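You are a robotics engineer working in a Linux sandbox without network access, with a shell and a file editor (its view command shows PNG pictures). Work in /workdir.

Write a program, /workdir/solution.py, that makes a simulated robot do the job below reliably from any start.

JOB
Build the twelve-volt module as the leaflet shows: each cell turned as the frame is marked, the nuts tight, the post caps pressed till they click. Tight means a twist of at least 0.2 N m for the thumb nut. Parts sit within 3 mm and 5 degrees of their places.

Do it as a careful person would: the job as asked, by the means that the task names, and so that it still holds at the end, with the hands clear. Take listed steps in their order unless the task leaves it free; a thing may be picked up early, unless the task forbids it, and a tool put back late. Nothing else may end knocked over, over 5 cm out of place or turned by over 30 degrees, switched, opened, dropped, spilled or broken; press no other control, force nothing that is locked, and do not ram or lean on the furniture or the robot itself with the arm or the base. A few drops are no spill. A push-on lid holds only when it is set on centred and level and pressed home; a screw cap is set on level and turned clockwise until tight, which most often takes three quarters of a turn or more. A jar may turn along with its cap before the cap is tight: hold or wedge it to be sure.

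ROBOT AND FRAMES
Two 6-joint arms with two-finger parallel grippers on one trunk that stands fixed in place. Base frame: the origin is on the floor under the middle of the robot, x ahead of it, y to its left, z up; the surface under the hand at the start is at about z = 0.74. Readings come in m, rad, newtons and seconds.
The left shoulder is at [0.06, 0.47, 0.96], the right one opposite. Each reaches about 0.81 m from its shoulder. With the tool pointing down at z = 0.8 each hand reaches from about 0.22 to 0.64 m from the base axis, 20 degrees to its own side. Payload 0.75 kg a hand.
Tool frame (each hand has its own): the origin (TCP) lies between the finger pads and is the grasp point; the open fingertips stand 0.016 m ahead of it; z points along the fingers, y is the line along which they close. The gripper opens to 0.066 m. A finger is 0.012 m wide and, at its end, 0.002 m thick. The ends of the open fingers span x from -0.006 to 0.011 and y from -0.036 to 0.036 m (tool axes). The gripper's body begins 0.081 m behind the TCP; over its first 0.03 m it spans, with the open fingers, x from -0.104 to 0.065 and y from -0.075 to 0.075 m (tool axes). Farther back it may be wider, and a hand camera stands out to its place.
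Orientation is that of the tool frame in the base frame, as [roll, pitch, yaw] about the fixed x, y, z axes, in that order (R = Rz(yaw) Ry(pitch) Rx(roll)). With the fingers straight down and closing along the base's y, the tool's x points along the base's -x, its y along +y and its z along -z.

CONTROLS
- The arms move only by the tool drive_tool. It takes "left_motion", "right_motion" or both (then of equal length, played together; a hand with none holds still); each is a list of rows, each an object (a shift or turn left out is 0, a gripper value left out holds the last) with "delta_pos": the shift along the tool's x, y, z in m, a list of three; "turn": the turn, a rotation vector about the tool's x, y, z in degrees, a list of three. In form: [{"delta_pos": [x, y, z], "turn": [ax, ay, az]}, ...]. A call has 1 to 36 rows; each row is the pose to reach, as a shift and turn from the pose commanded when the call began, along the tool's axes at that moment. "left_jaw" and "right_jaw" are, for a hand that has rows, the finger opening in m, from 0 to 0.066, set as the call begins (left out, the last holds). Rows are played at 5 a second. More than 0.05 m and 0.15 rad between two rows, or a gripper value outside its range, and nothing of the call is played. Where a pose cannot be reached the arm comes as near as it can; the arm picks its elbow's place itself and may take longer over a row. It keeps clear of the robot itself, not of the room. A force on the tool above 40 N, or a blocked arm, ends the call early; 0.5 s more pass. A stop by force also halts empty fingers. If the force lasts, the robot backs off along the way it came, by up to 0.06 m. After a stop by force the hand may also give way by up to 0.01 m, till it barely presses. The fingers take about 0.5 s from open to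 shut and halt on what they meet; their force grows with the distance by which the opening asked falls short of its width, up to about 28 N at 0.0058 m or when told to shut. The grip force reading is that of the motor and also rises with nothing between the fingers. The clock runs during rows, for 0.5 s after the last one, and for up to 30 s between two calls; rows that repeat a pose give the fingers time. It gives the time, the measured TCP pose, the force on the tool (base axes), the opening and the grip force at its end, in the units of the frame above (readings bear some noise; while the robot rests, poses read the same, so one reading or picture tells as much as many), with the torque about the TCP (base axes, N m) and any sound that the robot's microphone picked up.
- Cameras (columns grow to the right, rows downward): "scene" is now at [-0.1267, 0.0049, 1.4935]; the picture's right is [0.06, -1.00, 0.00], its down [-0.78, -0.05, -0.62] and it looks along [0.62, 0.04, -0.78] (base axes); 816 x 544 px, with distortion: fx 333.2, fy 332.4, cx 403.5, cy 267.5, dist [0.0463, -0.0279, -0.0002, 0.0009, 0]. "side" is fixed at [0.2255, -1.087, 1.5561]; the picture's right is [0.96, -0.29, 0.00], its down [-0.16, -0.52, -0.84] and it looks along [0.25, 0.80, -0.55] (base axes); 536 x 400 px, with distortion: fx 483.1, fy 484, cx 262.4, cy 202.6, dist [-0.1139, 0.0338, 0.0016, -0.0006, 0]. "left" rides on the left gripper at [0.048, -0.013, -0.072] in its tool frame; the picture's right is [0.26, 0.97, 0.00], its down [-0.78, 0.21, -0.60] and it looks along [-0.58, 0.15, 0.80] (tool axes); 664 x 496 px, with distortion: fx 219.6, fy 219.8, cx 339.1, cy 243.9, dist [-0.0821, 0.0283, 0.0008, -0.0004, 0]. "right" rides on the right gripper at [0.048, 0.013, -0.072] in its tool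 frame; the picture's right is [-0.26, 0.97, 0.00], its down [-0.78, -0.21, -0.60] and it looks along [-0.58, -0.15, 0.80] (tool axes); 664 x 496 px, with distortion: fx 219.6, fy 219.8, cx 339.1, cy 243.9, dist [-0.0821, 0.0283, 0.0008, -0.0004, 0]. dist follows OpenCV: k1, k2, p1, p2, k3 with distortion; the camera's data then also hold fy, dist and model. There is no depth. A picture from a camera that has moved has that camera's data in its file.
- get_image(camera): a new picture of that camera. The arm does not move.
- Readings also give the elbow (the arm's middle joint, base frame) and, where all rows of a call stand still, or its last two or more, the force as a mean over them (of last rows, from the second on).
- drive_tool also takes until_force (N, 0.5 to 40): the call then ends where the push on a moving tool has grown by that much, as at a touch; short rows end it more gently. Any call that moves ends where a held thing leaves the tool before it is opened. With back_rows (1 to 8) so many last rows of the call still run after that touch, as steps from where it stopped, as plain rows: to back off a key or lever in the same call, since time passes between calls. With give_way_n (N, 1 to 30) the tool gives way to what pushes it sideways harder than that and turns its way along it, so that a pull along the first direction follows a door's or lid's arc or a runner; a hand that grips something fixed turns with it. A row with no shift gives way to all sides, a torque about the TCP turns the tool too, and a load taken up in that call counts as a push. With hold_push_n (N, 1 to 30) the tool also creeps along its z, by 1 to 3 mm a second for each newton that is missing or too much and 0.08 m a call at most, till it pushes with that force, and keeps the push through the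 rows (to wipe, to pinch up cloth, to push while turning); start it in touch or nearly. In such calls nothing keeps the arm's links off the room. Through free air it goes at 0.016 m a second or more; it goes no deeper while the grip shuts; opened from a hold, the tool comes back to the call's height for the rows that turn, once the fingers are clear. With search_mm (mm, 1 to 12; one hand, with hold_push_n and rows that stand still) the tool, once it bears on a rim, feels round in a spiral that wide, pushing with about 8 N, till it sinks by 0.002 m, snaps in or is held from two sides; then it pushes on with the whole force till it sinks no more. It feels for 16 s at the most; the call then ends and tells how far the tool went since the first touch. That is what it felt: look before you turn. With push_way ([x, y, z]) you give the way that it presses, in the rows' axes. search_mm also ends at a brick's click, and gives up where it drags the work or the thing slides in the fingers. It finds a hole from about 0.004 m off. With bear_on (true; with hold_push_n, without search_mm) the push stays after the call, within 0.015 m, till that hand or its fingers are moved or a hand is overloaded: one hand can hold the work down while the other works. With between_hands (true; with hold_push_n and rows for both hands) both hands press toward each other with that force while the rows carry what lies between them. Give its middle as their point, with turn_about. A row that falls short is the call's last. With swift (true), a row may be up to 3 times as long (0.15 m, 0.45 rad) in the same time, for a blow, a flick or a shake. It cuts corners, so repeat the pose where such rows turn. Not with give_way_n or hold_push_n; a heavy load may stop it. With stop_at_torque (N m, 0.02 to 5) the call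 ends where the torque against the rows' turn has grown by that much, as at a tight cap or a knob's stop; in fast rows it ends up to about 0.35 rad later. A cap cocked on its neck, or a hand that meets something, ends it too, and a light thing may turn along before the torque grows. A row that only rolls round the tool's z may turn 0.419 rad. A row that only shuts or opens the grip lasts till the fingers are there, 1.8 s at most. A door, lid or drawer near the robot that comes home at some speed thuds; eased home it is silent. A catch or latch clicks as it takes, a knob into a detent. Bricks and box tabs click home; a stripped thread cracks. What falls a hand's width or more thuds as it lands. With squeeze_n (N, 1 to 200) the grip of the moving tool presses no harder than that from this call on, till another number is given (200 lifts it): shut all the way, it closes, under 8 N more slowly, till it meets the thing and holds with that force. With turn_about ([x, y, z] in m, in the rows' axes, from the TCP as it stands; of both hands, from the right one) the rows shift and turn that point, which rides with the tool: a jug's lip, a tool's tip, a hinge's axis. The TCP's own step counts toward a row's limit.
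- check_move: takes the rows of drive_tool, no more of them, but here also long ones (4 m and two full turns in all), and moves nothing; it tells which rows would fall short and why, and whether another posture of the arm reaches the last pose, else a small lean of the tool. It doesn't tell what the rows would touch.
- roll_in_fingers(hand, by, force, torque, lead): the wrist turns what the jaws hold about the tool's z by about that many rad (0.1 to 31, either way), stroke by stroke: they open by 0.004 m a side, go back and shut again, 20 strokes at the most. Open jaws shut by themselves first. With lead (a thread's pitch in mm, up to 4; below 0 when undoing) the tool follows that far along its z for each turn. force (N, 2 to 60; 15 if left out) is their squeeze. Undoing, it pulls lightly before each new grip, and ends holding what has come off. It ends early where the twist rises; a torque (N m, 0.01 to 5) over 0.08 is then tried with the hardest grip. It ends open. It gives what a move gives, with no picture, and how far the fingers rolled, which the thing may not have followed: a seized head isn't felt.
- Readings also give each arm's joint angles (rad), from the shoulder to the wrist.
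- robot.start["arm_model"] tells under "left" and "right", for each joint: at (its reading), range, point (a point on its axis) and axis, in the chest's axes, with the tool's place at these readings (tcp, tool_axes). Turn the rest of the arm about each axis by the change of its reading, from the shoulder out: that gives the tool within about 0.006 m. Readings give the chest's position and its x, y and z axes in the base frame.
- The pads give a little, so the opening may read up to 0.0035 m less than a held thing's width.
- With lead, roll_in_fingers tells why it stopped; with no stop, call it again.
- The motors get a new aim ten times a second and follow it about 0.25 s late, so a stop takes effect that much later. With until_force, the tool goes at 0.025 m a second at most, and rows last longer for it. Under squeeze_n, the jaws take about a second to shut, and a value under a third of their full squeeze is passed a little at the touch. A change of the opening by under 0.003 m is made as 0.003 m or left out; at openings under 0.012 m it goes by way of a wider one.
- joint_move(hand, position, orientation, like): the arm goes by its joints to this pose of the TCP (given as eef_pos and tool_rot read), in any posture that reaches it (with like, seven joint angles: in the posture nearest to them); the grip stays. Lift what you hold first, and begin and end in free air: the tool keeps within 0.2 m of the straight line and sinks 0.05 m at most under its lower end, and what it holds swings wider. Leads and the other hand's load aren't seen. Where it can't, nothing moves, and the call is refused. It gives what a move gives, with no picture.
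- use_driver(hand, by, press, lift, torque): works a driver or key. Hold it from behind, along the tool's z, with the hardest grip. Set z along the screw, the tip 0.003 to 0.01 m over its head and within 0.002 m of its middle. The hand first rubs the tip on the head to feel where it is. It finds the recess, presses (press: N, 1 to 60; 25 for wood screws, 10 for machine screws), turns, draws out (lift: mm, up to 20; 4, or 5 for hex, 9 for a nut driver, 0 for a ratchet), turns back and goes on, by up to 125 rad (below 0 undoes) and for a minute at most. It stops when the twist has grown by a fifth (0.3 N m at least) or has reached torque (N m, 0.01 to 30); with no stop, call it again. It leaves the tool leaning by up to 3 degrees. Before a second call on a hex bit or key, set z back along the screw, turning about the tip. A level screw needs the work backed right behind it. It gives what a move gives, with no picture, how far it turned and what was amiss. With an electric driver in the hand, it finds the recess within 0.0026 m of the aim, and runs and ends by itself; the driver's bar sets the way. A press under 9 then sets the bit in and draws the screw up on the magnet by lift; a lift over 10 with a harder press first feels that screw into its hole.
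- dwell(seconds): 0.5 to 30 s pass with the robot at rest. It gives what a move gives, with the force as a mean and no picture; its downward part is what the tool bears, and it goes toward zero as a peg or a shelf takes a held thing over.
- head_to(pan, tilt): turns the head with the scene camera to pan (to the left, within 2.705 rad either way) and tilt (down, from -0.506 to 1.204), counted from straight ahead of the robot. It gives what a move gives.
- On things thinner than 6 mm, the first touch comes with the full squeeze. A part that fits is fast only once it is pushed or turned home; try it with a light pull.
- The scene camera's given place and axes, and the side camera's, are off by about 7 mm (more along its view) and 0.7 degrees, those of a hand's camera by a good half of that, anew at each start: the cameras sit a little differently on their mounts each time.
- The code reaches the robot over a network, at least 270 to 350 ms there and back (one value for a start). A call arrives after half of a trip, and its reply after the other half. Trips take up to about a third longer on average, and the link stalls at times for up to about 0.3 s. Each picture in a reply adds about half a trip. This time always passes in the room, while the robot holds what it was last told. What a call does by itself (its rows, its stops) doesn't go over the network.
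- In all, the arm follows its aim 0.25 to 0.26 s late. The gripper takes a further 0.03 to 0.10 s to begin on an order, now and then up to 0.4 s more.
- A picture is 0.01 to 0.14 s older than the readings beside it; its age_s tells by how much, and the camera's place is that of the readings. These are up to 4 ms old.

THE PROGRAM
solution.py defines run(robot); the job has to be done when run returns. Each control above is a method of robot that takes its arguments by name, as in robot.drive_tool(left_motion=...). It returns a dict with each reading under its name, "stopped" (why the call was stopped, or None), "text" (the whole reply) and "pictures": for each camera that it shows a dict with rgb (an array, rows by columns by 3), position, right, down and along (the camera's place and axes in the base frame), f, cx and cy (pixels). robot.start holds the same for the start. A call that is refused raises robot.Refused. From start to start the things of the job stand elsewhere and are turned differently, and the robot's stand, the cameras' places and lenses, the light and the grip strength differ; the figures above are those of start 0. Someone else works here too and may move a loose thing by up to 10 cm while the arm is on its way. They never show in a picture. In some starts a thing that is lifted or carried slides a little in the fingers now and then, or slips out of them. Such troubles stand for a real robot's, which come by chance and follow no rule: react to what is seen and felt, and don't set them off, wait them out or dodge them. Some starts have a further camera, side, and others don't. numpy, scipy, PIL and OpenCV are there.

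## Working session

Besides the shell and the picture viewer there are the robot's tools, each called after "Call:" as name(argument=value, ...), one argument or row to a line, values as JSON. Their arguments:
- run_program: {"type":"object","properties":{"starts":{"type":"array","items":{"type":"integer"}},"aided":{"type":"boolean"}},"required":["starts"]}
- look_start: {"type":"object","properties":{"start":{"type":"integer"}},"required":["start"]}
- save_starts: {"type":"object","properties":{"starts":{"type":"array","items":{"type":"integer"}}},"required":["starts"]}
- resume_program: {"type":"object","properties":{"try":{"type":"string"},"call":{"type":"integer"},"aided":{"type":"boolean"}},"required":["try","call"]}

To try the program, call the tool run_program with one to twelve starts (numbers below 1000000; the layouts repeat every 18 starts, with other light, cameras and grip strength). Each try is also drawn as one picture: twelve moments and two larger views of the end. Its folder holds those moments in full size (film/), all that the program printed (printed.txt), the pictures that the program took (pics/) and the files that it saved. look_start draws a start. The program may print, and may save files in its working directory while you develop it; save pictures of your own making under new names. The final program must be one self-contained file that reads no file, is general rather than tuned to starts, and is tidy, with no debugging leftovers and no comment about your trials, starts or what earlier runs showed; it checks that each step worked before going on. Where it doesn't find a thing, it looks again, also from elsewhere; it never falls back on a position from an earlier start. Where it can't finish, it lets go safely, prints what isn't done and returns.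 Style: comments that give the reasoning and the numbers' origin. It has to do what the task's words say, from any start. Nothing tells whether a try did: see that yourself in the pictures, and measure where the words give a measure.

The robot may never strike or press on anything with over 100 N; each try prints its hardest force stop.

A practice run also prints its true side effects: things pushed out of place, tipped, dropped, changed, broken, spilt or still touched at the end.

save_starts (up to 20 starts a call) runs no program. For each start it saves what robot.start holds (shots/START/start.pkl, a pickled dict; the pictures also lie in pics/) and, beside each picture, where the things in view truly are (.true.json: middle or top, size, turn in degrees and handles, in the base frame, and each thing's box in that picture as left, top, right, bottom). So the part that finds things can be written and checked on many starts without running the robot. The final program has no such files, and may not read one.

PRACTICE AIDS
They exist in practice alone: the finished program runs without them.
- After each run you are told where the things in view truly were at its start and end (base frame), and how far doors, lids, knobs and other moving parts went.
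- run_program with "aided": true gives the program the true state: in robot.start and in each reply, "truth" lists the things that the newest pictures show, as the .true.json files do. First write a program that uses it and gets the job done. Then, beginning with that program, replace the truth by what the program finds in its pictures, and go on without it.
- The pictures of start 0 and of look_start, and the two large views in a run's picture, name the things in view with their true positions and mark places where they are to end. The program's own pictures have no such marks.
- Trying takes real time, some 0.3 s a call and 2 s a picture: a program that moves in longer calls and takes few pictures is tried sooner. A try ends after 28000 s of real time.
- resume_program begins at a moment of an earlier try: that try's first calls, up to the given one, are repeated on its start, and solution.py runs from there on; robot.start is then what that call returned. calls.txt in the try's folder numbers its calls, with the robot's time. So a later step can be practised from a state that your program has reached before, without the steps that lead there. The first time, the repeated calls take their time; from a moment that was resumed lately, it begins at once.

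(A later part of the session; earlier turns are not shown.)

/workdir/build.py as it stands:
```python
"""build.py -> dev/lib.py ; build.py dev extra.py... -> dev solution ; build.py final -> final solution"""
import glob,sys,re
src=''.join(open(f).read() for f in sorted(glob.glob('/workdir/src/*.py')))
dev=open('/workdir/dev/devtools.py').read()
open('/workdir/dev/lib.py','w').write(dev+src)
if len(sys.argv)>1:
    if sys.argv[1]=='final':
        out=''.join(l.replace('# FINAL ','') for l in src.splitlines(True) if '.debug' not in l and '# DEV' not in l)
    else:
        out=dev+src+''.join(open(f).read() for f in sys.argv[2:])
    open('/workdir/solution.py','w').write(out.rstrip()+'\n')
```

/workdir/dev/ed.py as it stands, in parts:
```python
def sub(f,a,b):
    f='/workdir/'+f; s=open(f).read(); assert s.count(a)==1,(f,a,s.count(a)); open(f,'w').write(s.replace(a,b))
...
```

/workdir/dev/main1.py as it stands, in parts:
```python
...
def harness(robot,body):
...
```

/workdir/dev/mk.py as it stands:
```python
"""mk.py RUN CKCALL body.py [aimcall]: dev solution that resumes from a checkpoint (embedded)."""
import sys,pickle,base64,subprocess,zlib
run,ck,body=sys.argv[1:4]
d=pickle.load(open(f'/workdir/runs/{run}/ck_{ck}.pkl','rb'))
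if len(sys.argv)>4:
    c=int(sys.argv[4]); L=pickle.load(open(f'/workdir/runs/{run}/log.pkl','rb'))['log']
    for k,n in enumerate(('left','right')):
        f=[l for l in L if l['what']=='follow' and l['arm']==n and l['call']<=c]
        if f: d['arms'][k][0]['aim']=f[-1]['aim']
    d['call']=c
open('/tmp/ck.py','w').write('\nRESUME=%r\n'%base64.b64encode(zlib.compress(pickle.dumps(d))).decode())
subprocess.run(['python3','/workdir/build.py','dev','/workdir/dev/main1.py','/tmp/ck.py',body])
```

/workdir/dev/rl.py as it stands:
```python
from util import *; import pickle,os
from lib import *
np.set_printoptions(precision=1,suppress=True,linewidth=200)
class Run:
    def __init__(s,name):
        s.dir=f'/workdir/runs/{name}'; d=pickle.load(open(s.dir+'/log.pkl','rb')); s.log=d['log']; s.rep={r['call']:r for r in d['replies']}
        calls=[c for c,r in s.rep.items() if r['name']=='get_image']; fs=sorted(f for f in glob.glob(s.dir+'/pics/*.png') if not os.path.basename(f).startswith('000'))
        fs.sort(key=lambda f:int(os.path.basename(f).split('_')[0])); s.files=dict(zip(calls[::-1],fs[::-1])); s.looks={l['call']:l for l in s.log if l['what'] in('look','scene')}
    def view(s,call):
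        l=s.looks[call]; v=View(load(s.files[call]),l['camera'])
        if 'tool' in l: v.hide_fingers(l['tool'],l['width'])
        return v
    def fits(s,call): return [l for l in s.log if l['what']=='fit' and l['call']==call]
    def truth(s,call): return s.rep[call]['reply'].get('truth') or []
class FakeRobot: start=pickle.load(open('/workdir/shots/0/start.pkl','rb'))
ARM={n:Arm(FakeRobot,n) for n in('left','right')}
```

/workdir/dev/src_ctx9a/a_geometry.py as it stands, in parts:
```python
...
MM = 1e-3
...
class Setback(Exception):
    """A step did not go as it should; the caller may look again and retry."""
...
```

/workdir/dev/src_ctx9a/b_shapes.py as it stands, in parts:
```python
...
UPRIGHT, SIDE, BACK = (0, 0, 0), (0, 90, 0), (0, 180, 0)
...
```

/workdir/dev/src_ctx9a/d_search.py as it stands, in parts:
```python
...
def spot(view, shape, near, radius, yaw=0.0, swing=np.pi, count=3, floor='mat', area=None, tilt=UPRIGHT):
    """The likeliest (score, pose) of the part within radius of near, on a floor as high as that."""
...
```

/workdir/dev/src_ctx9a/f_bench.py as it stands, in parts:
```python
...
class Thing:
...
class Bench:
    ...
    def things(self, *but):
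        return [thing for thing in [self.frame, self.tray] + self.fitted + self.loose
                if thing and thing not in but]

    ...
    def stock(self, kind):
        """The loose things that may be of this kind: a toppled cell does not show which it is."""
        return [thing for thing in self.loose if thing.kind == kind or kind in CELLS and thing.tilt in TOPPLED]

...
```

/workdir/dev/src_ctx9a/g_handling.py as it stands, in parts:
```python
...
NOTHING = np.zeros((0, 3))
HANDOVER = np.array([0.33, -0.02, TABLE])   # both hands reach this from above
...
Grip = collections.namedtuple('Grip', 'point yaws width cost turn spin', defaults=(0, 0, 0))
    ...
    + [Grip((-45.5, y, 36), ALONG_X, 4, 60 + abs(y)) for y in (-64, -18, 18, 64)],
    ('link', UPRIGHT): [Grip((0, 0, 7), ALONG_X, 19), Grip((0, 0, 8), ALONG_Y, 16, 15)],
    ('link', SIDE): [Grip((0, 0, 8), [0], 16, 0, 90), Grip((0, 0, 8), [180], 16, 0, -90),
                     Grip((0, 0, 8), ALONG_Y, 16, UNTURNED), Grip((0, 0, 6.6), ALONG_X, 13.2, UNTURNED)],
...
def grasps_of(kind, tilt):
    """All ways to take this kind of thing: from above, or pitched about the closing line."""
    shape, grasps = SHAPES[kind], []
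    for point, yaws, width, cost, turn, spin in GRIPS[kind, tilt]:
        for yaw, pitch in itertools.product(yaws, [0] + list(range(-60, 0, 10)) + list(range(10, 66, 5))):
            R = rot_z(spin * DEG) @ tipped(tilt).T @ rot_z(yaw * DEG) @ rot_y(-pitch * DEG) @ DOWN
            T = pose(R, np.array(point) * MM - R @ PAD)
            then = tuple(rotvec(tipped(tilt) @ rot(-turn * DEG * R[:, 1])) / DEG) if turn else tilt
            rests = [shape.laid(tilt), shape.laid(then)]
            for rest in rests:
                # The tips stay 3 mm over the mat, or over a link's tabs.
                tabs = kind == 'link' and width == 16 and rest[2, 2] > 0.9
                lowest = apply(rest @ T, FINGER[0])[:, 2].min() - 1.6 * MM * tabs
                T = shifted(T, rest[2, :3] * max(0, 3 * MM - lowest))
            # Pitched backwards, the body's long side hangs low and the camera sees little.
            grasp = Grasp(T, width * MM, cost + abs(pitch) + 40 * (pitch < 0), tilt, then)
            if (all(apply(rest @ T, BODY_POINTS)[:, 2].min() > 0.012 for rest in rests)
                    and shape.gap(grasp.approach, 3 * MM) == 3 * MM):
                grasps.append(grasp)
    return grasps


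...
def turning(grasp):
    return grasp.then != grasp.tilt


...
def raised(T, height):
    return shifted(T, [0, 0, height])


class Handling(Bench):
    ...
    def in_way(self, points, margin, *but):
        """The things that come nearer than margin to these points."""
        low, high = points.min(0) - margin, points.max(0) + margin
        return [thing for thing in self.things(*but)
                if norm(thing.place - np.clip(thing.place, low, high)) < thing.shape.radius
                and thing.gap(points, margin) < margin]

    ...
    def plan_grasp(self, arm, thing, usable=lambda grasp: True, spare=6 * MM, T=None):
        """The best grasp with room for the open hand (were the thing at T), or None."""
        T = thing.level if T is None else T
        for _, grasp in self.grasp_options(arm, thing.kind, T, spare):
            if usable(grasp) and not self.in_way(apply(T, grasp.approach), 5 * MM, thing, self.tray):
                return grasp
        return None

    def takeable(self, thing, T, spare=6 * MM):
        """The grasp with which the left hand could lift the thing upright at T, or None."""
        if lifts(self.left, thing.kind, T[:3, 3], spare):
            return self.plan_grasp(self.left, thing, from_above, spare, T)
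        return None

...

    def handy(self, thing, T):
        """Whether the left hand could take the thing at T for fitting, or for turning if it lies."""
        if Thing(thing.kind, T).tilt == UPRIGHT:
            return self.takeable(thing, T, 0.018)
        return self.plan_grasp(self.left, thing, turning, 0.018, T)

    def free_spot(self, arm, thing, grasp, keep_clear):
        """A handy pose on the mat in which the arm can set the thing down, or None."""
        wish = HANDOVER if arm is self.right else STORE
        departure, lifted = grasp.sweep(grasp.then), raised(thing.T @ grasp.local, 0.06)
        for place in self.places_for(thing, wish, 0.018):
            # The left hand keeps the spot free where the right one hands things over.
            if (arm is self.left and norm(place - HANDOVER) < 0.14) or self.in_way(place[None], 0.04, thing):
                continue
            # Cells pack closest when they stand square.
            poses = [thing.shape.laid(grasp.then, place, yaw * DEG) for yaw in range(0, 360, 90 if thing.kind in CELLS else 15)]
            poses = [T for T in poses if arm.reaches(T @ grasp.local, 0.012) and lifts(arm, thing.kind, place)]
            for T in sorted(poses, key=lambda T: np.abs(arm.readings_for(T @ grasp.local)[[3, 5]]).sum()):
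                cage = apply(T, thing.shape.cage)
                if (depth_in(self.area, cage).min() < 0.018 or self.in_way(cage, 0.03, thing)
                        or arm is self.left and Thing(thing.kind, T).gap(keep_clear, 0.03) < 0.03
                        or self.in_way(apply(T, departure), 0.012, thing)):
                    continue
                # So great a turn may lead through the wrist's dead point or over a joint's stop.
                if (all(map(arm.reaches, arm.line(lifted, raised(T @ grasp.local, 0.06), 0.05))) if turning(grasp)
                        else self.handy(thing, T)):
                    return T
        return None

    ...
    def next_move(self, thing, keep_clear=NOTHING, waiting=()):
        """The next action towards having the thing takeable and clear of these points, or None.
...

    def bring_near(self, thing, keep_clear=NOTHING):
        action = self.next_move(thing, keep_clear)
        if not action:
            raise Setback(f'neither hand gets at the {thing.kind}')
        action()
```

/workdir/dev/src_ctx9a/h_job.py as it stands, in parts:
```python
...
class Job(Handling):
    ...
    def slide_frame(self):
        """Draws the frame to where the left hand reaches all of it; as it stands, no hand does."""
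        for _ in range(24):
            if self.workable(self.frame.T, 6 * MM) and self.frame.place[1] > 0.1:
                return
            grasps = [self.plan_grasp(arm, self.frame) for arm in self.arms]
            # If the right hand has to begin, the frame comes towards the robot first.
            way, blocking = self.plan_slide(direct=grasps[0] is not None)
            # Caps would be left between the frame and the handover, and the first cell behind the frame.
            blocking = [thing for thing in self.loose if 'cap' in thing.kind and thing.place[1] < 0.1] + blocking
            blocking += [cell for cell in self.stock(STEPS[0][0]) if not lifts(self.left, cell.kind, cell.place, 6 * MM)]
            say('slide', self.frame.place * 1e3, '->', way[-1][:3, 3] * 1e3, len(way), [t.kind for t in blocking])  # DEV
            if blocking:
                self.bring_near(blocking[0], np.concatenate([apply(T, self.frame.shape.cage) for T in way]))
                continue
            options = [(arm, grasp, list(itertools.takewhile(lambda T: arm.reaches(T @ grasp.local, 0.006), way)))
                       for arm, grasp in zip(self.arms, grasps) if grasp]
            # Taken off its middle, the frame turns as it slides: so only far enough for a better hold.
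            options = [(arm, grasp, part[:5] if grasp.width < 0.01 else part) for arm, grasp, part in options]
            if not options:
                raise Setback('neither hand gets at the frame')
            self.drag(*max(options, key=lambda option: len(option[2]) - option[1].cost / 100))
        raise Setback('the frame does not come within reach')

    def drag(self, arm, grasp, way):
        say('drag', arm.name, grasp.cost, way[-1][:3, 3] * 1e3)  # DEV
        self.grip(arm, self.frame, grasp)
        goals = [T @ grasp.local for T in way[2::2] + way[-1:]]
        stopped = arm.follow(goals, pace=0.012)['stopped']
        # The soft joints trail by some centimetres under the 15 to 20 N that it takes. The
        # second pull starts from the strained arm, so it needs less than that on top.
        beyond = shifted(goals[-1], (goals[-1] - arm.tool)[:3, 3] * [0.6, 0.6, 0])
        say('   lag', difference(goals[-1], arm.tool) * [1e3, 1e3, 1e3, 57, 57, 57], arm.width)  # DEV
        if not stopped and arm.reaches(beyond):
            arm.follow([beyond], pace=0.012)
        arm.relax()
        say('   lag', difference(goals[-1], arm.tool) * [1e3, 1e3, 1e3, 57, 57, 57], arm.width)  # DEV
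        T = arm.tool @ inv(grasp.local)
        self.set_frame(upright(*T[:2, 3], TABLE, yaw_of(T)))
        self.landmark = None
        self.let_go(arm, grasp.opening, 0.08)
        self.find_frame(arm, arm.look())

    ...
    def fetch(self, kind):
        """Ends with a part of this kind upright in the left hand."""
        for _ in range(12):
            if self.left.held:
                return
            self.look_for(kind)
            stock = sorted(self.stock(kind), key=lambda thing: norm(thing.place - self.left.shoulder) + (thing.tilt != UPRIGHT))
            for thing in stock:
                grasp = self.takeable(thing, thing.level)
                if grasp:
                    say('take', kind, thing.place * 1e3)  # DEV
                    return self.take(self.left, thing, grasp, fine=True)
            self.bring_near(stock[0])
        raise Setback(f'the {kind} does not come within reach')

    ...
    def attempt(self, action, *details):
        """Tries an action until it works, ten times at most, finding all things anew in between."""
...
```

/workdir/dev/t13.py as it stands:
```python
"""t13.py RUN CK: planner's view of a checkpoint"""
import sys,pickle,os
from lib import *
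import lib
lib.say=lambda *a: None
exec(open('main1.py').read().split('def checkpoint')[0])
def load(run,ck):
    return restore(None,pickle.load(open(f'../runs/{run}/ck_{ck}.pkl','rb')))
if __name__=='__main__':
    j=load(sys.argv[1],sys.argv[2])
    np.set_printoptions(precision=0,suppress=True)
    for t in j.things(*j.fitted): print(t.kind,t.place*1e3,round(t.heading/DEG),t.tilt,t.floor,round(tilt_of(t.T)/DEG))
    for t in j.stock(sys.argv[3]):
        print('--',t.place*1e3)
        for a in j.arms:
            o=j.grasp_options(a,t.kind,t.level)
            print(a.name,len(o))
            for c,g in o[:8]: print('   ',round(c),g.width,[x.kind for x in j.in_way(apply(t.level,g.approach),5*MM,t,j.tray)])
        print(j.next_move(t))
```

```bash
cd /workdir/dev; python3 - <<'E'
from ed import *
g='src/g_handling.py'; h='src/h_job.py'
sub(g,"""    ('link', UPRIGHT): [Grip((0, 0, 7), ALONG_X, 19), Grip((0, 0, 8), ALONG_Y, 16, 15)],
""","""    # Far out the hand cannot always pitch along a link or across it; it may then come askew.
    ('link', UPRIGHT): [Grip((0, 0, height), yaws, width + 2 * bool(spin), cost + 5 * abs(spin), 0, spin)
                        for height, yaws, width, cost in ((7, ALONG_X, 19, 0), (8, ALONG_Y, 16, 15)) for spin in (0, 15, -15)],
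""")
sub(g,"""                tabs = kind == 'link' and width == 16 and rest[2, 2] > 0.9
""","""                tabs = kind == 'link' and abs(R[1, 1]) > 0.9 and rest[2, 2] > 0.9
""")
sub(g,"""    def handy(self, thing, T):
        \"\"\"Whether the left hand could take the thing at T for fitting, or for turning if it lies.\"\"\"
        if Thing(thing.kind, T).tilt == UPRIGHT:
            return self.takeable(thing, T, 0.018)
        return self.plan_grasp(self.left, thing, turning, 0.018, T)
""","""    def handy(self, arm, thing, T):
        \"\"\"Whether the left hand could go on with the thing if this arm left it at T.\"\"\"
        if Thing(thing.kind, T).tilt == UPRIGHT:
            return self.takeable(thing, T, 0.018)
        return self.plan_grasp(self.left, thing, lambda grasp: turning(grasp) or arm is self.right, 0.018, T)
""")
sub(g,"else self.handy(thing, T)):","else self.handy(arm, thing, T)):")
sub(g,"""    def bring_near(self, thing, keep_clear=NOTHING):
        action = self.next_move(thing, keep_clear)
        if not action:
            raise Setback(f'neither hand gets at the {thing.kind}')
        action()
""","""    def bring_near(self, things, keep_clear=NOTHING):
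        \"\"\"Makes a move with the first of these things that can be got at.\"\"\"
        # The strip that both hands reach is so small that one other thing can fill it.
        crowding = [thing for thing in self.in_way(HANDOVER[None], 0.07, *things) if thing in self.loose]
        for thing in things + crowding:
            action = self.next_move(thing, keep_clear)
            if action:
                return action()
        raise Setback(f'neither hand gets at the {things[0].kind}')
""")
sub(h,"self.bring_near(blocking[0], np","self.bring_near(blocking, np")
sub(h,"self.bring_near(stock[0])","self.bring_near(stock)")
E
cd ..; python3 build.py; cd dev; cat > /tmp/q.py <<'E'
from t13 import *
import collections
np.set_printoptions(precision=0,suppress=True)
print(collections.Counter((round(g.width*1e3,1)) for g in grasps_of('link',UPRIGHT)))
class D(Job):
    def carry(s,arm,thing,grasp,spot): print(arm.name,thing.kind,grasp.cost,grasp.width,thing.place*1e3,spot[:3,3]*1e3,Thing(thing.kind,spot).tilt); thing.T=spot; thing.floor='mat'
    def take(s,arm,thing,grasp,fine=False): print('take',thing.kind); s.loose.remove(thing); arm.held=thing
for run,ck in (('034_start15',245),('034_start9',324)):
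    j=load(run,ck); j.__class__=D
    while j.stock('link'): j.fetch('link'); j.left.held=None
E
PYTHONPATH=$PYTHONPATH:. python3 /tmp/q.py 2>&1 | tail -20
```

```text
Counter({21.0: 56, 18.0: 56, 19.0: 28, 16.0: 28})
right link 110 0.021 [ 725. -324.  740.] [340. -20. 740.] (0, 0, 0)
take link
right link 15 0.019 [ 659. -380.  740.] [320. -20. 740.] (0, 0, 0)
take link
left nut 0 0.024 [320. -21. 740.] [380. 520. 740.] (0, 0, 0)
right link 250 0.0132 [ 548. -263.  754.] [320. -20. 750.] (0, 90, 0)
left link 250 0.0132 [320. -20. 750.] [380. 440. 750.] (0, 90, 0)
left link 80 0.016 [380. 440. 750.] [380. 440. 740.] (0, 0, 0)
take link
```

```bash
cd /workdir/dev; cat b2.py; python3 mk.py 034_start15 245 /workdir/dev/b2.py; grep -n "CHECKPOINT\|SETBACK" ../runs/034_start15/say.txt | sed -n '10,14p' | cut -c1-120; sed -n '244,247p' ../runs/034_start15/calls.txt | cut -c1-100
```

```text
def body(job):
    job.withdraw(); job.survey(); say('truth',truth_now(job,['link']))
    job.attempt(job.step,len(job.fitted))
def run(robot): harness(robot,body)
339:[245  502.1] CHECKPOINT step 5
340:[245  502.1] SETBACK Setback('neither hand gets at the link')
341:[245  502.1] CHECKPOINT setback 5
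392:[253  515.1] SETBACK Setback('neither hand gets at the link')
393:[253  515.1] CHECKPOINT setback 5
244 502.1 s drive_tool
245 502.5 s get_image
246 504.0 s drive_tool
247 505.9 s drive_tool
```

Call:
resume_program(
  try="034_start15",
  call=245,
  aided=true,
)

```text
start 15: the program ran to its end; ended at 581 s after 36 calls; force stops 0; side effects: none; picture: runs/035_start15/film.png
truly, at the start (base frame, m): module frame middle [0.583, 0.038, 0.762], turned -81.0 degrees; red-post cell middle [0.602, 0.214, 0.793], turned -96.0 degrees; two-stud cell middle [0.596, 0.274, 0.79], turned 85.0 degrees; two-stud cell middle [0.601, 0.384, 0.79], turned -90.0 degrees; black-post cell middle [0.556, 0.496, 0.793], turned -111.0 degrees; sleeved copper link middle [0.729, -0.325, 0.747], turned -119.0 degrees; sleeved copper link middle [0.663, -0.382, 0.747], turned -111.0 degrees; sleeved copper link middle [0.545, -0.378, 0.747], turned -88.0 degrees; thumb nut middle [0.524, -0.159, 0.753], turned -110.0 degrees; thumb nut middle [0.507, -0.206, 0.753], turned -110.0 degrees; thumb nut middle [0.49, -0.253, 0.753], turned -110.0 degrees; thumb nut middle [0.573, -0.177, 0.753], turned -110.0 degrees; thumb nut middle [0.556, -0.224, 0.753], turned -110.0 degrees; thumb nut middle [0.538, -0.271, 0.753], turned -110.0 degrees; red post cap middle [0.443, 0.114, 0.753], turned -64.0 degrees; black post cap middle [0.412, 0.0, 0.753], turned -82.0 degrees
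truly, at the end (base frame, m): module frame middle [0.405, 0.172, 0.762], turned -82.0 degrees; red-post cell middle [0.402, 0.241, 0.802], turned -81.0 degrees; two-stud cell middle [0.415, 0.151, 0.799], turned -82.0 degrees; two-stud cell middle [0.409, 0.195, 0.799], turned 98.0 degrees; black-post cell middle [0.421, 0.105, 0.802], turned 99.0 degrees; sleeved copper link middle [0.38, 0.168, 0.842], turned -82.0 degrees; sleeved copper link middle [0.663, -0.382, 0.747], turned -111.0 degrees; sleeved copper link middle [0.438, 0.222, 0.842], turned 98.0 degrees; thumb nut middle [0.524, -0.159, 0.753], turned -110.0 degrees; thumb nut middle [0.507, -0.206, 0.753], turned -110.0 degrees; thumb nut middle [0.49, -0.253, 0.753], turned -110.0 degrees; thumb nut middle [0.573, -0.177, 0.753], turned -110.0 degrees; thumb nut middle [0.556, -0.224, 0.753], turned -110.0 degrees; thumb nut middle [0.538, -0.271, 0.753], turned -110.0 degrees; red post cap middle [0.319, 0.48, 0.753], turned -63.0 degrees; black post cap middle [0.319, 0.541, 0.753], turned 7.0 degrees
ended well at 580.3 281
```

```bash
cd /workdir/dev; grep -v "seen\|learn\|focus\|CALL" ../runs/035_start15/say.txt | cut -c1-150 | head -30; python3 mk.py 034_start9 324 /workdir/dev/b2.py
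```

```text
[253  514.9] truth [('sleeved c', [0.729, -0.325, 0.747], -119.0, 0), ('sleeved c', [0.663, -0.382, 0.747], -111.0, 0), ('sleeved c', [0.438, 0.222, 0
[253  514.9] carry link right 110 [ 725.26 -324.16  740.  ] -> [340. -20. 740.]
[255  525.6]    direct link 0.968 94 [ 2.36 -5.12 -0.57 -0.01 -0.74  1.61]
[257  528.1]    direct link 0.930 86 [ 0.01  0.31 -0.15 -0.09 -0.16  0.05]
[258  530.6]    at grasp link [ 0.87 -0.38  0.6  -0.27 -0.4   0.09]
[259  532.1]    shut 0.018 32.900
[261  539.3]    held link 0.318 44 [-1.   -0.66 -2.4  -1.04 13.43 -0.03]
[262  541.8]    set down link [ 1.35  0.2  -1.21 -0.21 -0.43  0.27]
[264  545.8] take link [341.35 -19.8  740.  ]
[267  557.0]    direct link 0.911 101 [ -0.42  -0.92   2.94   0.19  -0.16 -16.35]
[269  559.6]    direct link 0.969 98 [-0.24  0.39 -0.73 -0.1   0.06 -0.14]
[270  561.7]    at grasp link [-0.07  0.39 -0.31  0.05 -0.14  0.29]
[271  563.2]    shut 0.018 33.200
[273  569.5]    direct frame 0.725 593 [ 0.86 -2.05  0.84  0.2   0.11 -0.26]
[273  569.5]    held link 0.836 67 [-0.44 -0.27 -0.37  0.46  0.47  0.05]
[273  569.5]    line up [-3.38  1.56 21.93 -0.03  0.43 -0.02]
[275  572.0]    direct frame 0.669 574 [-0.34 -0.19  0.55  0.22 -0.06 -0.14]
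[275  572.0]    held link 0.866 67 [-0.12  0.14 -0.14 -0.17 -0.11 -0.03]
[275  572.0]    line up [-0.29  0.81 -0.65 -0.16  0.13  0.25]
[275  572.0] CHECKPOINT lined 5
[276  574.2]    in 6.432 [1.3, -0.8, 4.2] 0.018
[277  575.7]    down 1.950 [-0.4, 0.1, 19.8] 0.018
[278  575.7]    held link 0.803 66 [ 0.04  0.02  0.21 -0.22  0.04  0.02]
[278  575.7]    seated link [0.   0.46 1.71] 0.514
[281  580.3]    direct frame 0.721 754 [ 0.58 -0.66 -0.18 -0.31  0.03 -0.12]
[281  580.3]    inspect link 0.830 88 [-0.03  0.45  2.05  0.01 -0.5   0.27] 0.716
```

Call:
resume_program(
  try="034_start9",
  call=324,
  aided=true,
)

```text
start 9: the program ran to its end; ended at 834 s after 76 calls; force stops 1, the hardest at 40 N; side effects: none; picture: runs/036_start9/film.png
truly, at the start (base frame, m): module frame middle [0.596, -0.032, 0.762], turned -85.0 degrees; red-post cell middle [0.613, 0.153, 0.793], turned -122.0 degrees; two-stud cell middle [0.578, 0.249, 0.79], turned 99.0 degrees; two-stud cell middle [0.547, 0.324, 0.79], turned -73.0 degrees; black-post cell middle [0.697, 0.411, 0.793], turned -63.0 degrees; sleeved copper link middle [0.737, -0.429, 0.747], turned -108.0 degrees; sleeved copper link middle [0.683, -0.363, 0.747], turned -73.0 degrees; sleeved copper link middle [0.63, -0.417, 0.747], turned -102.0 degrees; thumb nut middle [0.475, -0.232, 0.753], turned -86.0 degrees; thumb nut middle [0.478, -0.282, 0.753], turned -86.0 degrees; thumb nut middle [0.481, -0.332, 0.753], turned -86.0 degrees; thumb nut middle [0.527, -0.229, 0.753], turned -86.0 degrees; thumb nut middle [0.53, -0.279, 0.753], turned -86.0 degrees; thumb nut middle [0.533, -0.329, 0.753], turned -86.0 degrees; red post cap middle [0.472, -0.063, 0.753], turned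 -61.0 degrees; black post cap middle [0.448, 0.034, 0.753], turned -64.0 degrees
truly, at the end (base frame, m): module frame middle [0.387, 0.162, 0.762], turned -91.0 degrees; red-post cell middle [0.396, 0.23, 0.802], turned -91.0 degrees; two-stud cell middle [0.393, 0.139, 0.799], turned -92.0 degrees; two-stud cell middle [0.394, 0.185, 0.799], turned 89.0 degrees; black-post cell middle [0.392, 0.093, 0.802], turned 89.0 degrees; sleeved copper link middle [0.425, 0.114, 0.842], turned -92.0 degrees; sleeved copper link middle [0.428, 0.207, 0.842], turned -92.0 degrees; sleeved copper link middle [0.361, 0.161, 0.842], turned 88.0 degrees; thumb nut middle [0.475, -0.232, 0.753], turned -86.0 degrees; thumb nut middle [0.478, -0.282, 0.753], turned -86.0 degrees; thumb nut middle [0.481, -0.332, 0.753], turned -86.0 degrees; thumb nut middle [0.527, -0.229, 0.753], turned -86.0 degrees; thumb nut middle [0.375, 0.523, 0.749], turned -25.0 degrees; thumb nut middle [0.533, -0.329, 0.753], turned -86.0 degrees; red post cap middle [0.313, 0.522, 0.753], turned 145.0 degrees; black post cap middle [0.316, 0.461, 0.753], turned 12.0 degrees
ended well at 833.0 400
```

```bash
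cd /workdir/dev; grep -v "seen\|learn\|focus\|CALL\|spot " ../runs/036_start9/say.txt | cut -c1-190 | head -48
```

```text
[330  678.6] truth [('sleeved c', [0.546, -0.261, 0.753], -84.0, 90), ('sleeved c', [0.428, 0.207, 0.842], -92.0, 0), ('sleeved c', [0.361, 0.161, 0.842], 88.0, 0)]
[330  678.6] carry nut left 0 [319.33 -20.71 740.01] -> [380.   520.   740.01]
[334  697.0]    direct nut 0.898 49 [ 0.95 -1.29 -2.43 -0.32  0.19 -0.12]
[336  699.2]    direct nut 0.840 50 [-0.26  0.64  1.43  0.53  0.13  0.01]
[337  701.2]    at grasp nut [ 0.23 -1.2   1.14 -0.2  -0.29 -0.18]
[338  703.0]    shut 0.024 31.100
[341  713.4]    held nut 1.000 34 [-0.71  0.16  0.77 -0.01  1.6   0.  ]
[342  715.4]    set down nut [ 1.75  0.28 -1.59  0.04 -0.1  -0.08]
[344  718.7] carry link right 250 [ 549.24 -262.16  753.6 ] -> [320.  -20.  749.6]
[346  723.4]    direct link 0.882 93 [ 2.03 -2.12 -2.37  0.28  0.18  1.1 ]
[348  725.6]    direct link 0.882 93 [-0.72 -0.62  1.44  0.15 -0.04 -0.61]
[349  727.6]    at grasp link [-0.88 -1.71  0.73  0.06 -0.09 -0.04]
[350  729.1]    shut 0.013 31.000
[352  735.8]    held link 0.744 82 [ 0.65  0.05 -0.96 -1.33 -2.39  1.49]
[353  738.1]    set down link [-0.13 -0.37 -0.54  0.01 -0.21 -0.15]
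[355  742.2] carry link left 250 [319.87 -20.37 749.6 ] -> [380.  440.  749.6]
[358  754.7]    direct link 0.944 107 [-0.69 -1.26  0.45 -0.43  1.22 -0.64]
[360  756.7]    direct link 0.869 107 [ 0.35 -0.06 -0.01  0.1  -0.22  0.05]
[361  758.7]    at grasp link [ 0.64  1.65 -1.32  0.14  0.01  0.  ]
[362  760.2]    shut 0.013 30.600
[365  769.4]    held link 0.825 63 [-0.95  0.1   1.58  1.76  0.7   2.33]
[366  771.7]    set down link [ 0.39  0.8  -0.61  0.15  0.02 -0.31]
[368  774.8] carry link left 50 [380.39 440.8  749.6 ] -> [380. 440. 740.]
[370  778.9]    direct link 0.930 143 [ 0.21 -0.06 -0.48  0.61 -0.64 -0.23]
[372  781.1]    direct link 0.963 136 [-0.16 -0.16  0.3   0.1  -0.02 -0.11]
[373  783.1]    at grasp link [ 1.64  1.68 -0.08 -0.03 -0.24 -0.07]
[374  784.6]    shut 0.015 31.400
[376  790.7]    held link 0.929 28 [-0.08 -0.15  1.06 -0.25  1.46  0.08]
[377  792.7]    set down link [ 2.18 -0.92  0.09 -0.2  -0.25  0.02]
[384  803.7] take link [381.51 439.18 740.  ]
[386  811.8]    direct link 0.853 102 [ 1.35  0.75  1.9  -0.04 -0.12  0.21]
[388  814.0]    direct link 0.869 99 [-0.05 -0.15 -0.23  0.06  0.03  0.08]
[389  816.4]    at grasp link [ 0.59 -0.11 -0.76  0.   -0.04 -0.39]
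[390  817.9]    shut 0.018 31.000
[392  822.8]    direct frame 0.721 344 [ 1.    0.94  0.73  0.82 -0.27  0.29]
[392  822.8]    held link 0.836 73 [-0.3   0.01  0.67  0.3   0.59 -0.02]
[392  822.8]    line up [ 0.29 -0.2  22.81 -0.37  0.62 -0.05]
[394  825.2]    direct frame 0.685 292 [ 0.15 -0.28 -0.24 -0.24  0.04 -0.  ]
[394  825.2]    held link 0.863 73 [ 0.12 -0.15 -0.62 -0.02  0.63 -0.22]
[394  825.2]    line up [ 0.05  1.5  -0.6   1.16 -0.08  0.08]
[394  825.2] CHECKPOINT lined 6
[395  827.6]    in 6.097 [-0.2, -0.7, 2.7] 0.018
[396  829.1]    down 2.718 [2.1, -2.6, 16.5] 0.018
[397  829.1]    held link 0.778 72 [ 0.01  0.04  0.5  -0.3   0.54  0.21]
[397  829.1]    seated link [ 0.59 -0.8   2.32] 0.471
[400  833.0]    direct frame 0.647 448 [ 0.7   0.14  0.8   0.32 -0.16 -0.13]
[400  833.0]    inspect link 0.890 91 [ 0.4  -0.71  1.96 -0.18 -0.13 -0.14] 0.739
```

```bash
cd /workdir/dev; for s in 8 9 11 46; do echo == $s; grep -A7 "\] drag" ../runs/034_start$s/say.txt | grep -v "direct\|learn\|^--\|at grasp" | cut -c1-175 | head -12; done; grep -h "STOPPED" ../runs/034_start{8,9,11,46}/say.txt | grep -v "torque grew" | cut -c1-260
```

```text
== 8
[ 95  203.2] drag right 10 [420.    13.25 740.  ]
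[101  215.4]    shut 0.011 21.100
[102  220.5] STOPPED drive_tool stopped in row 22 (right hand): the force on the tool passed its limit at 40 N (the readings are from after the stop); the commanded pose is no
[107  226.5] drag right 0 [426.65 -13.03 740.  ]
[113  235.9]    shut 0.011 21.300
[114  238.0] STOPPED drive_tool stopped in row 7 (right hand): the force on the tool passed its limit at 40 N (the readings are from after the stop); the commanded pose is now
[119  244.3] drag right 0 [437.06 -28.86 740.  ]
[125  252.7]    shut 0.011 20.700
[126  254.7] STOPPED drive_tool stopped in row 7 (right hand): the force on the tool passed its limit at 40 N (the readings are from after the stop); the commanded pose is now
[131  261.0] drag right 0 [443.13 -30.2  740.  ]
[137  269.6]    shut 0.011 21.300
[138  273.0]    lag [-17.48  21.27   3.71   1.55   0.42   1.4 ] 0.011
== 9
[ 90  208.4] drag right 45 [405.    76.03 740.  ]
[ 96  221.0]    shut 0.011 31.200
[ 97  228.2] STOPPED drive_tool stopped in row 32 (right hand): the force on the tool passed its limit at 40 N (the readings are from after the stop); the commanded pose is no
[ 97  228.2] TEXT drive_tool stopped in row 32 (right hand): the force on the tool passed its limit at 40 N (the readings are from after the stop); the commanded pose is now t
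[102  234.0] drag left 25 [390. 160. 740.]
[111  254.3]    shut 0.011 31.000
[112  261.5]    lag [ 6.16  9.63  2.97  0.45 -0.12  1.82] 0.011
[114  264.2]    lag [ 3.68  2.04  2.57  0.06 -0.41  1.66] 0.011
== 11
[134  285.5] drag right 30 [435.    22.24 740.  ]
[142  301.4]    shut 0.011 28.500
[143  307.8] STOPPED drive_tool stopped in row 28 (right hand): the force on the tool passed its limit at 40 N (the readings are from after the stop); the commanded pose is no
[148  313.4] drag left 40 [405. 170. 740.]
[157  332.3]    shut 0.011 29.400
[158  340.4]    lag [ 8.28 10.34  3.39  0.01 -0.7   1.9 ] 0.011
[160  343.1]    lag [ 4.7   2.9   2.98 -0.18 -0.69  1.79] 0.011
== 46
[ 96  214.7] drag right 15 [420.    17.91 740.  ]
[102  227.4]    shut 0.011 32.700
[103  233.1] STOPPED drive_tool stopped in row 25 (right hand): the force on the tool passed its limit at 40 N (the readings are from after the stop); the commanded pose is no
[108  238.8] drag right 0 [438.27 -29.2  740.  ]
[114  248.2]    shut 0.011 32.800
[115  251.7]    lag [-15.85  19.7    3.49   1.96   0.62   1.68] 0.011
[120  259.2] drag left 25 [390. 170. 740.]
[130  284.3]    shut 0.011 32.500
[131  291.8]    lag [ 6.93  9.57  3.53  0.26 -0.4   1.55] 0.011
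[102  220.5] STOPPED drive_tool stopped in row 22 (right hand): the force on the tool passed its limit at 40 N (the readings are from after the stop); the commanded pose is now the measured one
[114  238.0] STOPPED drive_tool stopped in row 7 (right hand): the force on the tool passed its limit at 40 N (the readings are from after the stop); the commanded pose is now the measured one
[126  254.7] STOPPED drive_tool stopped in row 7 (right hand): the force on the tool passed its limit at 40 N (the readings are from after the stop); the commanded pose is now the measured one
[ 97  228.2] STOPPED drive_tool stopped in row 32 (right hand): the force on the tool passed its limit at 40 N (the readings are from after the stop); the commanded pose is now the measured one
[286  593.0] STOPPED drive_tool stopped in row 15 (right hand): the held thing left the tool; the commanded pose is now the measured one
[306  635.6] STOPPED drive_tool stopped in row 20 (right hand): the held thing left the tool; the commanded pose is now the measured one
[ 77  162.6] STOPPED drive_tool stopped in row 7 (left hand): the held thing left the tool; the commanded pose is now the measured one
[143  307.8] STOPPED drive_tool stopped in row 28 (right hand): the force on the tool passed its limit at 40 N (the readings are from after the stop); the commanded pose is now the measured one
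[268  545.2] STOPPED drive_tool stopped in row 6 (left hand): the held thing left the tool; the commanded pose is now the measured one
[103  233.1] STOPPED drive_tool stopped in row 25 (right hand): the force on the tool passed its limit at 40 N (the readings are from after the stop); the commanded pose is now the measured one
[621 1287.3] STOPPED drive_tool stopped in row 2 (left hand): it sank and bears again, or is held from two sides; the commanded pose is now the measured one
```

```bash
cd /workdir/dev; cat > /tmp/q.py <<'E'
from rl import *
for run,n,calls in (('034_start8','right',(101,102,113,114,137,138)),('034_start46','right',(102,103,114,115,116)),('034_start9','left',(111,112,113)),('034_start11','left',(157,158,159))):
    R=Run(run)
    for c in calls:
        r=R.rep[c]['reply']; print(run[4:],c,'F',np.array(r[n+'_force']),'M',np.round(r[n+'_moment'],2),'p',np.array(r[n+'_eef_pos'])*1e3,'elbow',r[n+'_joint angles'][3])
E
PYTHONPATH=$PYTHONPATH:. python3 /tmp/q.py 2>&1 | head -20
```

```text
start8 101 F [6.3 6.  9.7] M [-0.5  0.4 -0.1] p [ 531.6 -121.8  782.1] elbow 0.937
start8 102 F [10.6 12.   1.1] M [-0.   0.1 -0. ] p [ 440.3 -116.4  777.4] elbow 1.342
start8 113 F [5.8 4.8 9.5] M [-0.3  0.4 -0. ] p [ 452.1 -117.1  783. ] elbow 1.19
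start8 114 F [14.6 15.1  0.2] M [-0.   0.1 -0. ] p [ 459.2 -102.   779.4] elbow 1.023
start8 137 F [-1.8 -1.1  7.8] M [-0.1  0.2  0. ] p [462.7 -90.4 782.8] elbow 0.995
start8 138 F [-11.7 -26.9   1.6] M [ 0.1 -0.1  0.1] p [466.1 -55.5 779.3] elbow 0.682
start46 102 F [-6.8 -4.8  4.3] M [-0.3  0.1 -0. ] p [546.3 -94.9 784. ] elbow 0.801
start46 103 F [13.3 16.1 -0.1] M [ 0.2  0.1 -0.1] p [446.1 -83.5 776.6] elbow 1.243
start46 114 F [4.6 3.8 8.5] M [-0.4  0.4  0. ] p [456.9 -85.5 782.6] elbow 1.026
start46 115 F [ -8.6 -24.5   1. ] M [ 0.2 -0.1  0.1] p [459.2 -48.4 779.7] elbow 0.714
start46 116 F [ -7.8 -24.3  -0.1] M [ 0.  -0.2  0. ] p [453.  -37.5 779.3] elbow 0.661
start9 111 F [-14.1  20.2   4.3] M [-0.4 -0.1 -0.2] p [451.6 -20.1 780.8] elbow 0.707
start9 112 F [  5.5 -16.3  -5.3] M [ 0.2 -0.  -0.1] p [389.6 158.9 778. ] elbow 1.904
start9 113 F [  2.5 -15.3  -5.3] M [-0.1 -0.2 -0.1] p [391.8 166.1 778.2] elbow 1.915
start11 157 F [-8.9 18.1  3.5] M [-0.2 -0.3 -0.1] p [458.9 -71.  779.6] elbow 0.74
start11 158 F [  3.1 -15.   -4.1] M [0.3 0.1 0.1] p [405.1 166.9 780.7] elbow 2.105
start11 159 F [ -0.4 -12.5  -5.1] M [-0.1 -0.3 -0. ] p [408.7 174.  781. ] elbow 2.119
```

```bash
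cd /workdir/dev; python3 - <<'E'
from ed import *
h='src/h_job.py'
sub(h,"""        goals = [T @ grasp.local for T in way[2::2] + way[-1:]]
""","""        # Aimed 7 mm higher, the soft arm takes a part of the frame's weight off the mat.
        goals = [raised(T @ grasp.local, 7 * MM) for T in way[2::2] + way[-1:]]
""")
E
cat > b4.py <<'E'
def body(job):
    job.attempt(job.prepare); job.attempt(job.slide_frame)
def run(robot): harness(robot,body)
E
cd ..; python3 build.py dev dev/main1.py dev/b4.py
```

```text
(no output)
```

Call:
run_program(
  starts=[8,9,46],
  aided=true,
)

```text
start 8: the program ran to its end; ended at 264 s after 122 calls; force stops 0; side effects: none; picture: runs/037_start8/film.png
truly, at the start (base frame, m): module frame middle [0.524, -0.118, 0.762], turned -93.0 degrees; red-post cell middle [0.469, 0.097, 0.793], turned -114.0 degrees; two-stud cell middle [0.651, 0.152, 0.79], turned 83.0 degrees; two-stud cell middle [0.605, 0.234, 0.79], turned -81.0 degrees; black-post cell middle [0.475, 0.209, 0.793], turned -124.0 degrees; sleeved copper link middle [0.673, -0.538, 0.747], turned -99.0 degrees; sleeved copper link middle [0.616, -0.495, 0.747], turned -71.0 degrees; sleeved copper link middle [0.474, -0.548, 0.747], turned -86.0 degrees; thumb nut middle [0.433, -0.323, 0.753], turned -87.0 degrees; thumb nut middle [0.435, -0.373, 0.753], turned -87.0 degrees; thumb nut middle [0.438, -0.423, 0.753], turned -87.0 degrees; thumb nut middle [0.484, -0.321, 0.753], turned -87.0 degrees; thumb nut middle [0.487, -0.37, 0.753], turned -87.0 degrees; thumb nut middle [0.49, -0.42, 0.753], turned -87.0 degrees; red post cap middle [0.34, -0.078, 0.753], turned -83.0 degrees; black post cap middle [0.381, -0.04, 0.753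], turned -101.0 degrees
truly, at the end (base frame, m): module frame middle [0.385, 0.164, 0.762], turned -95.0 degrees; red-post cell middle [0.436, 0.421, 0.793], turned -90.0 degrees; two-stud cell middle [0.651, 0.152, 0.79], turned 83.0 degrees; two-stud cell middle [0.605, 0.234, 0.79], turned -81.0 degrees; black-post cell middle [0.315, 0.342, 0.793], turned -90.0 degrees; sleeved copper link middle [0.673, -0.538, 0.747], turned -99.0 degrees; sleeved copper link middle [0.616, -0.495, 0.747], turned -71.0 degrees; sleeved copper link middle [0.474, -0.548, 0.747], turned -86.0 degrees; thumb nut middle [0.433, -0.323, 0.753], turned -87.0 degrees; thumb nut middle [0.435, -0.373, 0.753], turned -87.0 degrees; thumb nut middle [0.438, -0.423, 0.753], turned -87.0 degrees; thumb nut middle [0.484, -0.321, 0.753], turned -87.0 degrees; thumb nut middle [0.487, -0.37, 0.753], turned -87.0 degrees; thumb nut middle [0.49, -0.42, 0.753], turned -87.0 degrees; red post cap middle [0.274, 0.419, 0.753], turned 21.0 degrees; black post cap middle [0.335, 0.422, 0.753], turned -87.0 degrees
ended well at 263.4 122

start 9: the program ran to its end; ended at 269 s after 116 calls; force stops 0; side effects: none; picture: runs/037_start9/film.png
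truly, at the start (base frame, m): module frame middle [0.596, -0.032, 0.762], turned -85.0 degrees; red-post cell middle [0.613, 0.153, 0.793], turned -122.0 degrees; two-stud cell middle [0.578, 0.249, 0.79], turned 99.0 degrees; two-stud cell middle [0.547, 0.324, 0.79], turned -73.0 degrees; black-post cell middle [0.697, 0.411, 0.793], turned -63.0 degrees; sleeved copper link middle [0.737, -0.429, 0.747], turned -108.0 degrees; sleeved copper link middle [0.683, -0.363, 0.747], turned -73.0 degrees; sleeved copper link middle [0.63, -0.417, 0.747], turned -102.0 degrees; thumb nut middle [0.475, -0.232, 0.753], turned -86.0 degrees; thumb nut middle [0.478, -0.282, 0.753], turned -86.0 degrees; thumb nut middle [0.481, -0.332, 0.753], turned -86.0 degrees; thumb nut middle [0.527, -0.229, 0.753], turned -86.0 degrees; thumb nut middle [0.53, -0.279, 0.753], turned -86.0 degrees; thumb nut middle [0.533, -0.329, 0.753], turned -86.0 degrees; red post cap middle [0.472, -0.063, 0.753], turned -61.0 degrees; black post cap middle [0.448, 0.034, 0.753], turned -64.0 degrees
truly, at the end (base frame, m): module frame middle [0.387, 0.164, 0.762], turned -89.0 degrees; red-post cell middle [0.401, 0.516, 0.793], turned -6.0 degrees; two-stud cell middle [0.578, 0.249, 0.79], turned 99.0 degrees; two-stud cell middle [0.547, 0.324, 0.79], turned -73.0 degrees; black-post cell middle [0.697, 0.411, 0.793], turned -63.0 degrees; sleeved copper link middle [0.737, -0.429, 0.747], turned -108.0 degrees; sleeved copper link middle [0.683, -0.363, 0.747], turned -73.0 degrees; sleeved copper link middle [0.63, -0.417, 0.747], turned -102.0 degrees; thumb nut middle [0.475, -0.232, 0.753], turned -86.0 degrees; thumb nut middle [0.478, -0.282, 0.753], turned -86.0 degrees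; thumb nut middle [0.481, -0.332, 0.753], turned -86.0 degrees; thumb nut middle [0.527, -0.229, 0.753], turned -86.0 degrees; thumb nut middle [0.53, -0.279, 0.753], turned -86.0 degrees; thumb nut middle [0.533, -0.329, 0.753], turned -86.0 degrees; red post cap middle [0.313, 0.523, 0.753], turned 129.0 degrees; black post cap middle [0.317, 0.463, 0.753], turned 11.0 degrees
ended well at 268.7 116

start 46: the program ran to its end; ended at 282 s after 127 calls; force stops 0; side effects: none; picture: runs/037_start46/film.png
truly, at the start (base frame, m): module frame middle [0.539, -0.091, 0.762], turned -93.0 degrees; red-post cell middle [0.629, 0.061, 0.793], turned -92.0 degrees; two-stud cell middle [0.646, 0.172, 0.79], turned 77.0 degrees; two-stud cell middle [0.52, 0.291, 0.79], turned -89.0 degrees; black-post cell middle [0.579, 0.37, 0.793], turned -103.0 degrees; sleeved copper link middle [0.719, -0.481, 0.747], turned -104.0 degrees; sleeved copper link middle [0.71, -0.342, 0.747], turned -63.0 degrees; sleeved copper link middle [0.446, -0.429, 0.747], turned -110.0 degrees; thumb nut middle [0.566, -0.278, 0.753], turned -90.0 degrees; thumb nut middle [0.566, -0.328, 0.753], turned -90.0 degrees; thumb nut middle [0.567, -0.378, 0.753], turned -90.0 degrees; thumb nut middle [0.618, -0.278, 0.753], turned -90.0 degrees; thumb nut middle [0.618, -0.328, 0.753], turned -90.0 degrees; thumb nut middle [0.619, -0.378, 0.753], turned -90.0 degrees; red post cap middle [0.376, -0.154, 0.753], turned -93.0 degrees; black post cap middle [0.364, -0.073, 0.753], turned -119.0 degrees
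truly, at the end (base frame, m): module frame middle [0.384, 0.172, 0.762], turned -96.0 degrees; red-post cell middle [0.456, 0.444, 0.793], turned -180.0 degrees; two-stud cell middle [0.646, 0.172, 0.79], turned 77.0 degrees; two-stud cell middle [0.356, 0.404, 0.79], turned -90.0 degrees; black-post cell middle [0.579, 0.37, 0.793], turned -103.0 degrees; sleeved copper link middle [0.719, -0.481, 0.747], turned -104.0 degrees; sleeved copper link middle [0.71, -0.342, 0.747], turned -63.0 degrees; sleeved copper link middle [0.446, -0.429, 0.747], turned -110.0 degrees; thumb nut middle [0.566, -0.278, 0.753], turned -90.0 degrees; thumb nut middle [0.566, -0.328, 0.753], turned -90.0 degrees; thumb nut middle [0.567, -0.378, 0.753], turned -90.0 degrees; thumb nut middle [0.618, -0.278, 0.753], turned -90.0 degrees; thumb nut middle [0.618, -0.328, 0.753], turned -90.0 degrees; thumb nut middle [0.619, -0.378, 0.753], turned -90.0 degrees; red post cap middle [0.314, 0.484, 0.753], turned 86.0 degrees; black post cap middle [0.376, 0.484, 0.753], turned -14.0 degrees
ended well at 281.6 127
```

```bash
cd /workdir/dev; grep -h "lag" ../runs/037_start*/say.txt | cut -c1-80 | head -12; for c in 508 790; do grep -B14 "^\[ *$c .*SETBACK" ../runs/034_start14/say.txt | grep -v "seen\|learn\|focus" | cut -c1-130 | tail -12; done; grep -n "link" ../runs/034_start11/say.txt | grep "seated\|inspect" | cut -c1-120
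```

```text
[109  242.4]    lag [-10.63  15.5   11.42   1.52  -0.79   2.34] 0.011
[111  245.3]    lag [-4.16  4.2  11.19  1.4  -0.63  2.1 ] 0.011
[122  275.3]    lag [ 6.6   6.19  9.09 -0.07 -0.59  0.26] 0.011
[124  278.1]    lag [ 3.66  0.67  8.79 -0.29 -1.13  0.76] 0.011
[103  221.6]    lag [-8.48 14.3  12.39  1.36 -0.68  1.83] 0.011
[105  224.4]    lag [-5.15  6.52 12.11  1.53 -0.78  1.61] 0.011
[117  257.1]    lag [ 6.18  4.53  8.4   0.05 -0.71  0.7 ] 0.011
[119  259.8]    lag [ 1.75 -2.43  7.94 -0.49 -0.89  0.45] 0.011
[ 98  234.7]    lag [-11.77  15.15  12.75   0.55  -1.28   2.94] 0.011
[100  237.6]    lag [-5.57  6.92 12.75  0.47 -0.86  3.  ] 0.011
[111  262.5]    lag [ 6.42  6.87  8.64  0.22 -0.85  0.41] 0.011
[113  265.2]    lag [ 3.63 -0.75  8.5  -0.37 -1.1   0.65] 0.011
[508 1016.9]    spot 0.030 0.077 0.160 25 (0, 90, 0) [-28.25 -34.31  11.82]
[508 1016.9]    spot 0.030 0.086 0.182 44 (0, 90, 0) [-46.5    7.12  13.02]
[508 1016.9]    spot 0.030 0.139 0.259 54 (0, 90, 0) [-41.89  26.4   11.41]
[508 1016.9]    spot 0.030 0.075 0.189 74 (0, 180, 0) [-52.45   4.71  13.55]
[508 1016.9]    spot 0.140 0.259 0.343 35 (0, 0, 0) [-51.75  28.48  -4.43]
[508 1016.9]    spot 0.140 0.425 0.615 26 (0, 90, 0) [-61.35  42.02   9.59]
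[508 1016.9]    spot 0.140 0.058 0.093 43 (0, 90, 0) [-98.41   0.97  12.22]
[508 1016.9]    spot 0.140 0.000 0.526 19 (0, 180, 0) [-51.07  51.18  19.91]
[508 1016.9]    spot 0.140 0.203 0.333 30 (0, 90, 0) [-86.6   17.    11.89]
[508 1016.9]    spot 0.140 0.082 0.145 55 (0, 0, 0) [-73.65  -2.16  -2.72]
[508 1016.9]    spot 0.140 0.000 0.000 0 (0, 180, 0) [ -4.5  -87.    17.59]
[508 1016.9] SETBACK Moved('the nut is not what or not as it seemed')
[790 1587.7]    spot 0.030 0.096 0.212 52 (0, 0, 0) [ -6.91 -18.92 -10.29]
[790 1587.7]    spot 0.030 0.247 0.449 49 (0, 90, 0) [2.19 1.04 2.03]
[790 1587.7]    spot 0.030 0.149 0.308 26 (0, 180, 0) [-10.18  36.42   8.33]
[790 1587.7]    spot 0.030 0.118 0.250 44 (0, 180, 0) [ -9.74 -39.9    7.97]
[790 1587.7]    spot 0.140 0.769 0.877 57 (0, 0, 0) [  57.45 -128.16   -8.28]
[790 1587.7]    spot 0.140 0.198 0.312 48 (0, 0, 0) [ 12.32  27.48 -12.77]
[790 1587.7]    spot 0.140 0.108 0.163 49 (0, 90, 0) [-39.12 116.46   2.41]
[790 1587.7]    spot 0.140 0.032 0.050 40 (0, 90, 0) [-33.34  95.58   2.2 ]
[790 1587.7]    spot 0.140 0.000 0.000 38 (0, 90, 0) [-23.9   64.11   3.28]
[790 1587.7]    spot 0.140 0.171 0.280 50 (0, 0, 0) [ 11.9  -12.17  -4.8 ]
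[790 1587.7]    spot 0.140 0.000 0.000 24 (0, 180, 0) [-37.21 101.88   8.7 ]
[790 1587.7] SETBACK Moved('the nut is not what or not as it seemed')
476:[291  590.3]    seated link [-0.44  0.53  1.17] 1.051
480:[294  593.9]    inspect link 0.908 98 [-0.32  0.97  2.33 -0.28  0.54 -0.09] 0.661
506:[320  645.3]    seated link [ 0.03 -0.49  0.87] 0.560
510:[323  648.9]    inspect link 0.878 98 [-0.2  -0.17  1.31  0.16  0.63  0.14] 0.697
536:[350  706.3]    seated link [-1.47 -1.76  1.05] 0.617
539:[353  710.0]    inspect link 0.926 95 [-1.65 -1.1  -0.08  1.41  1.63 -0.43] 0.580
```

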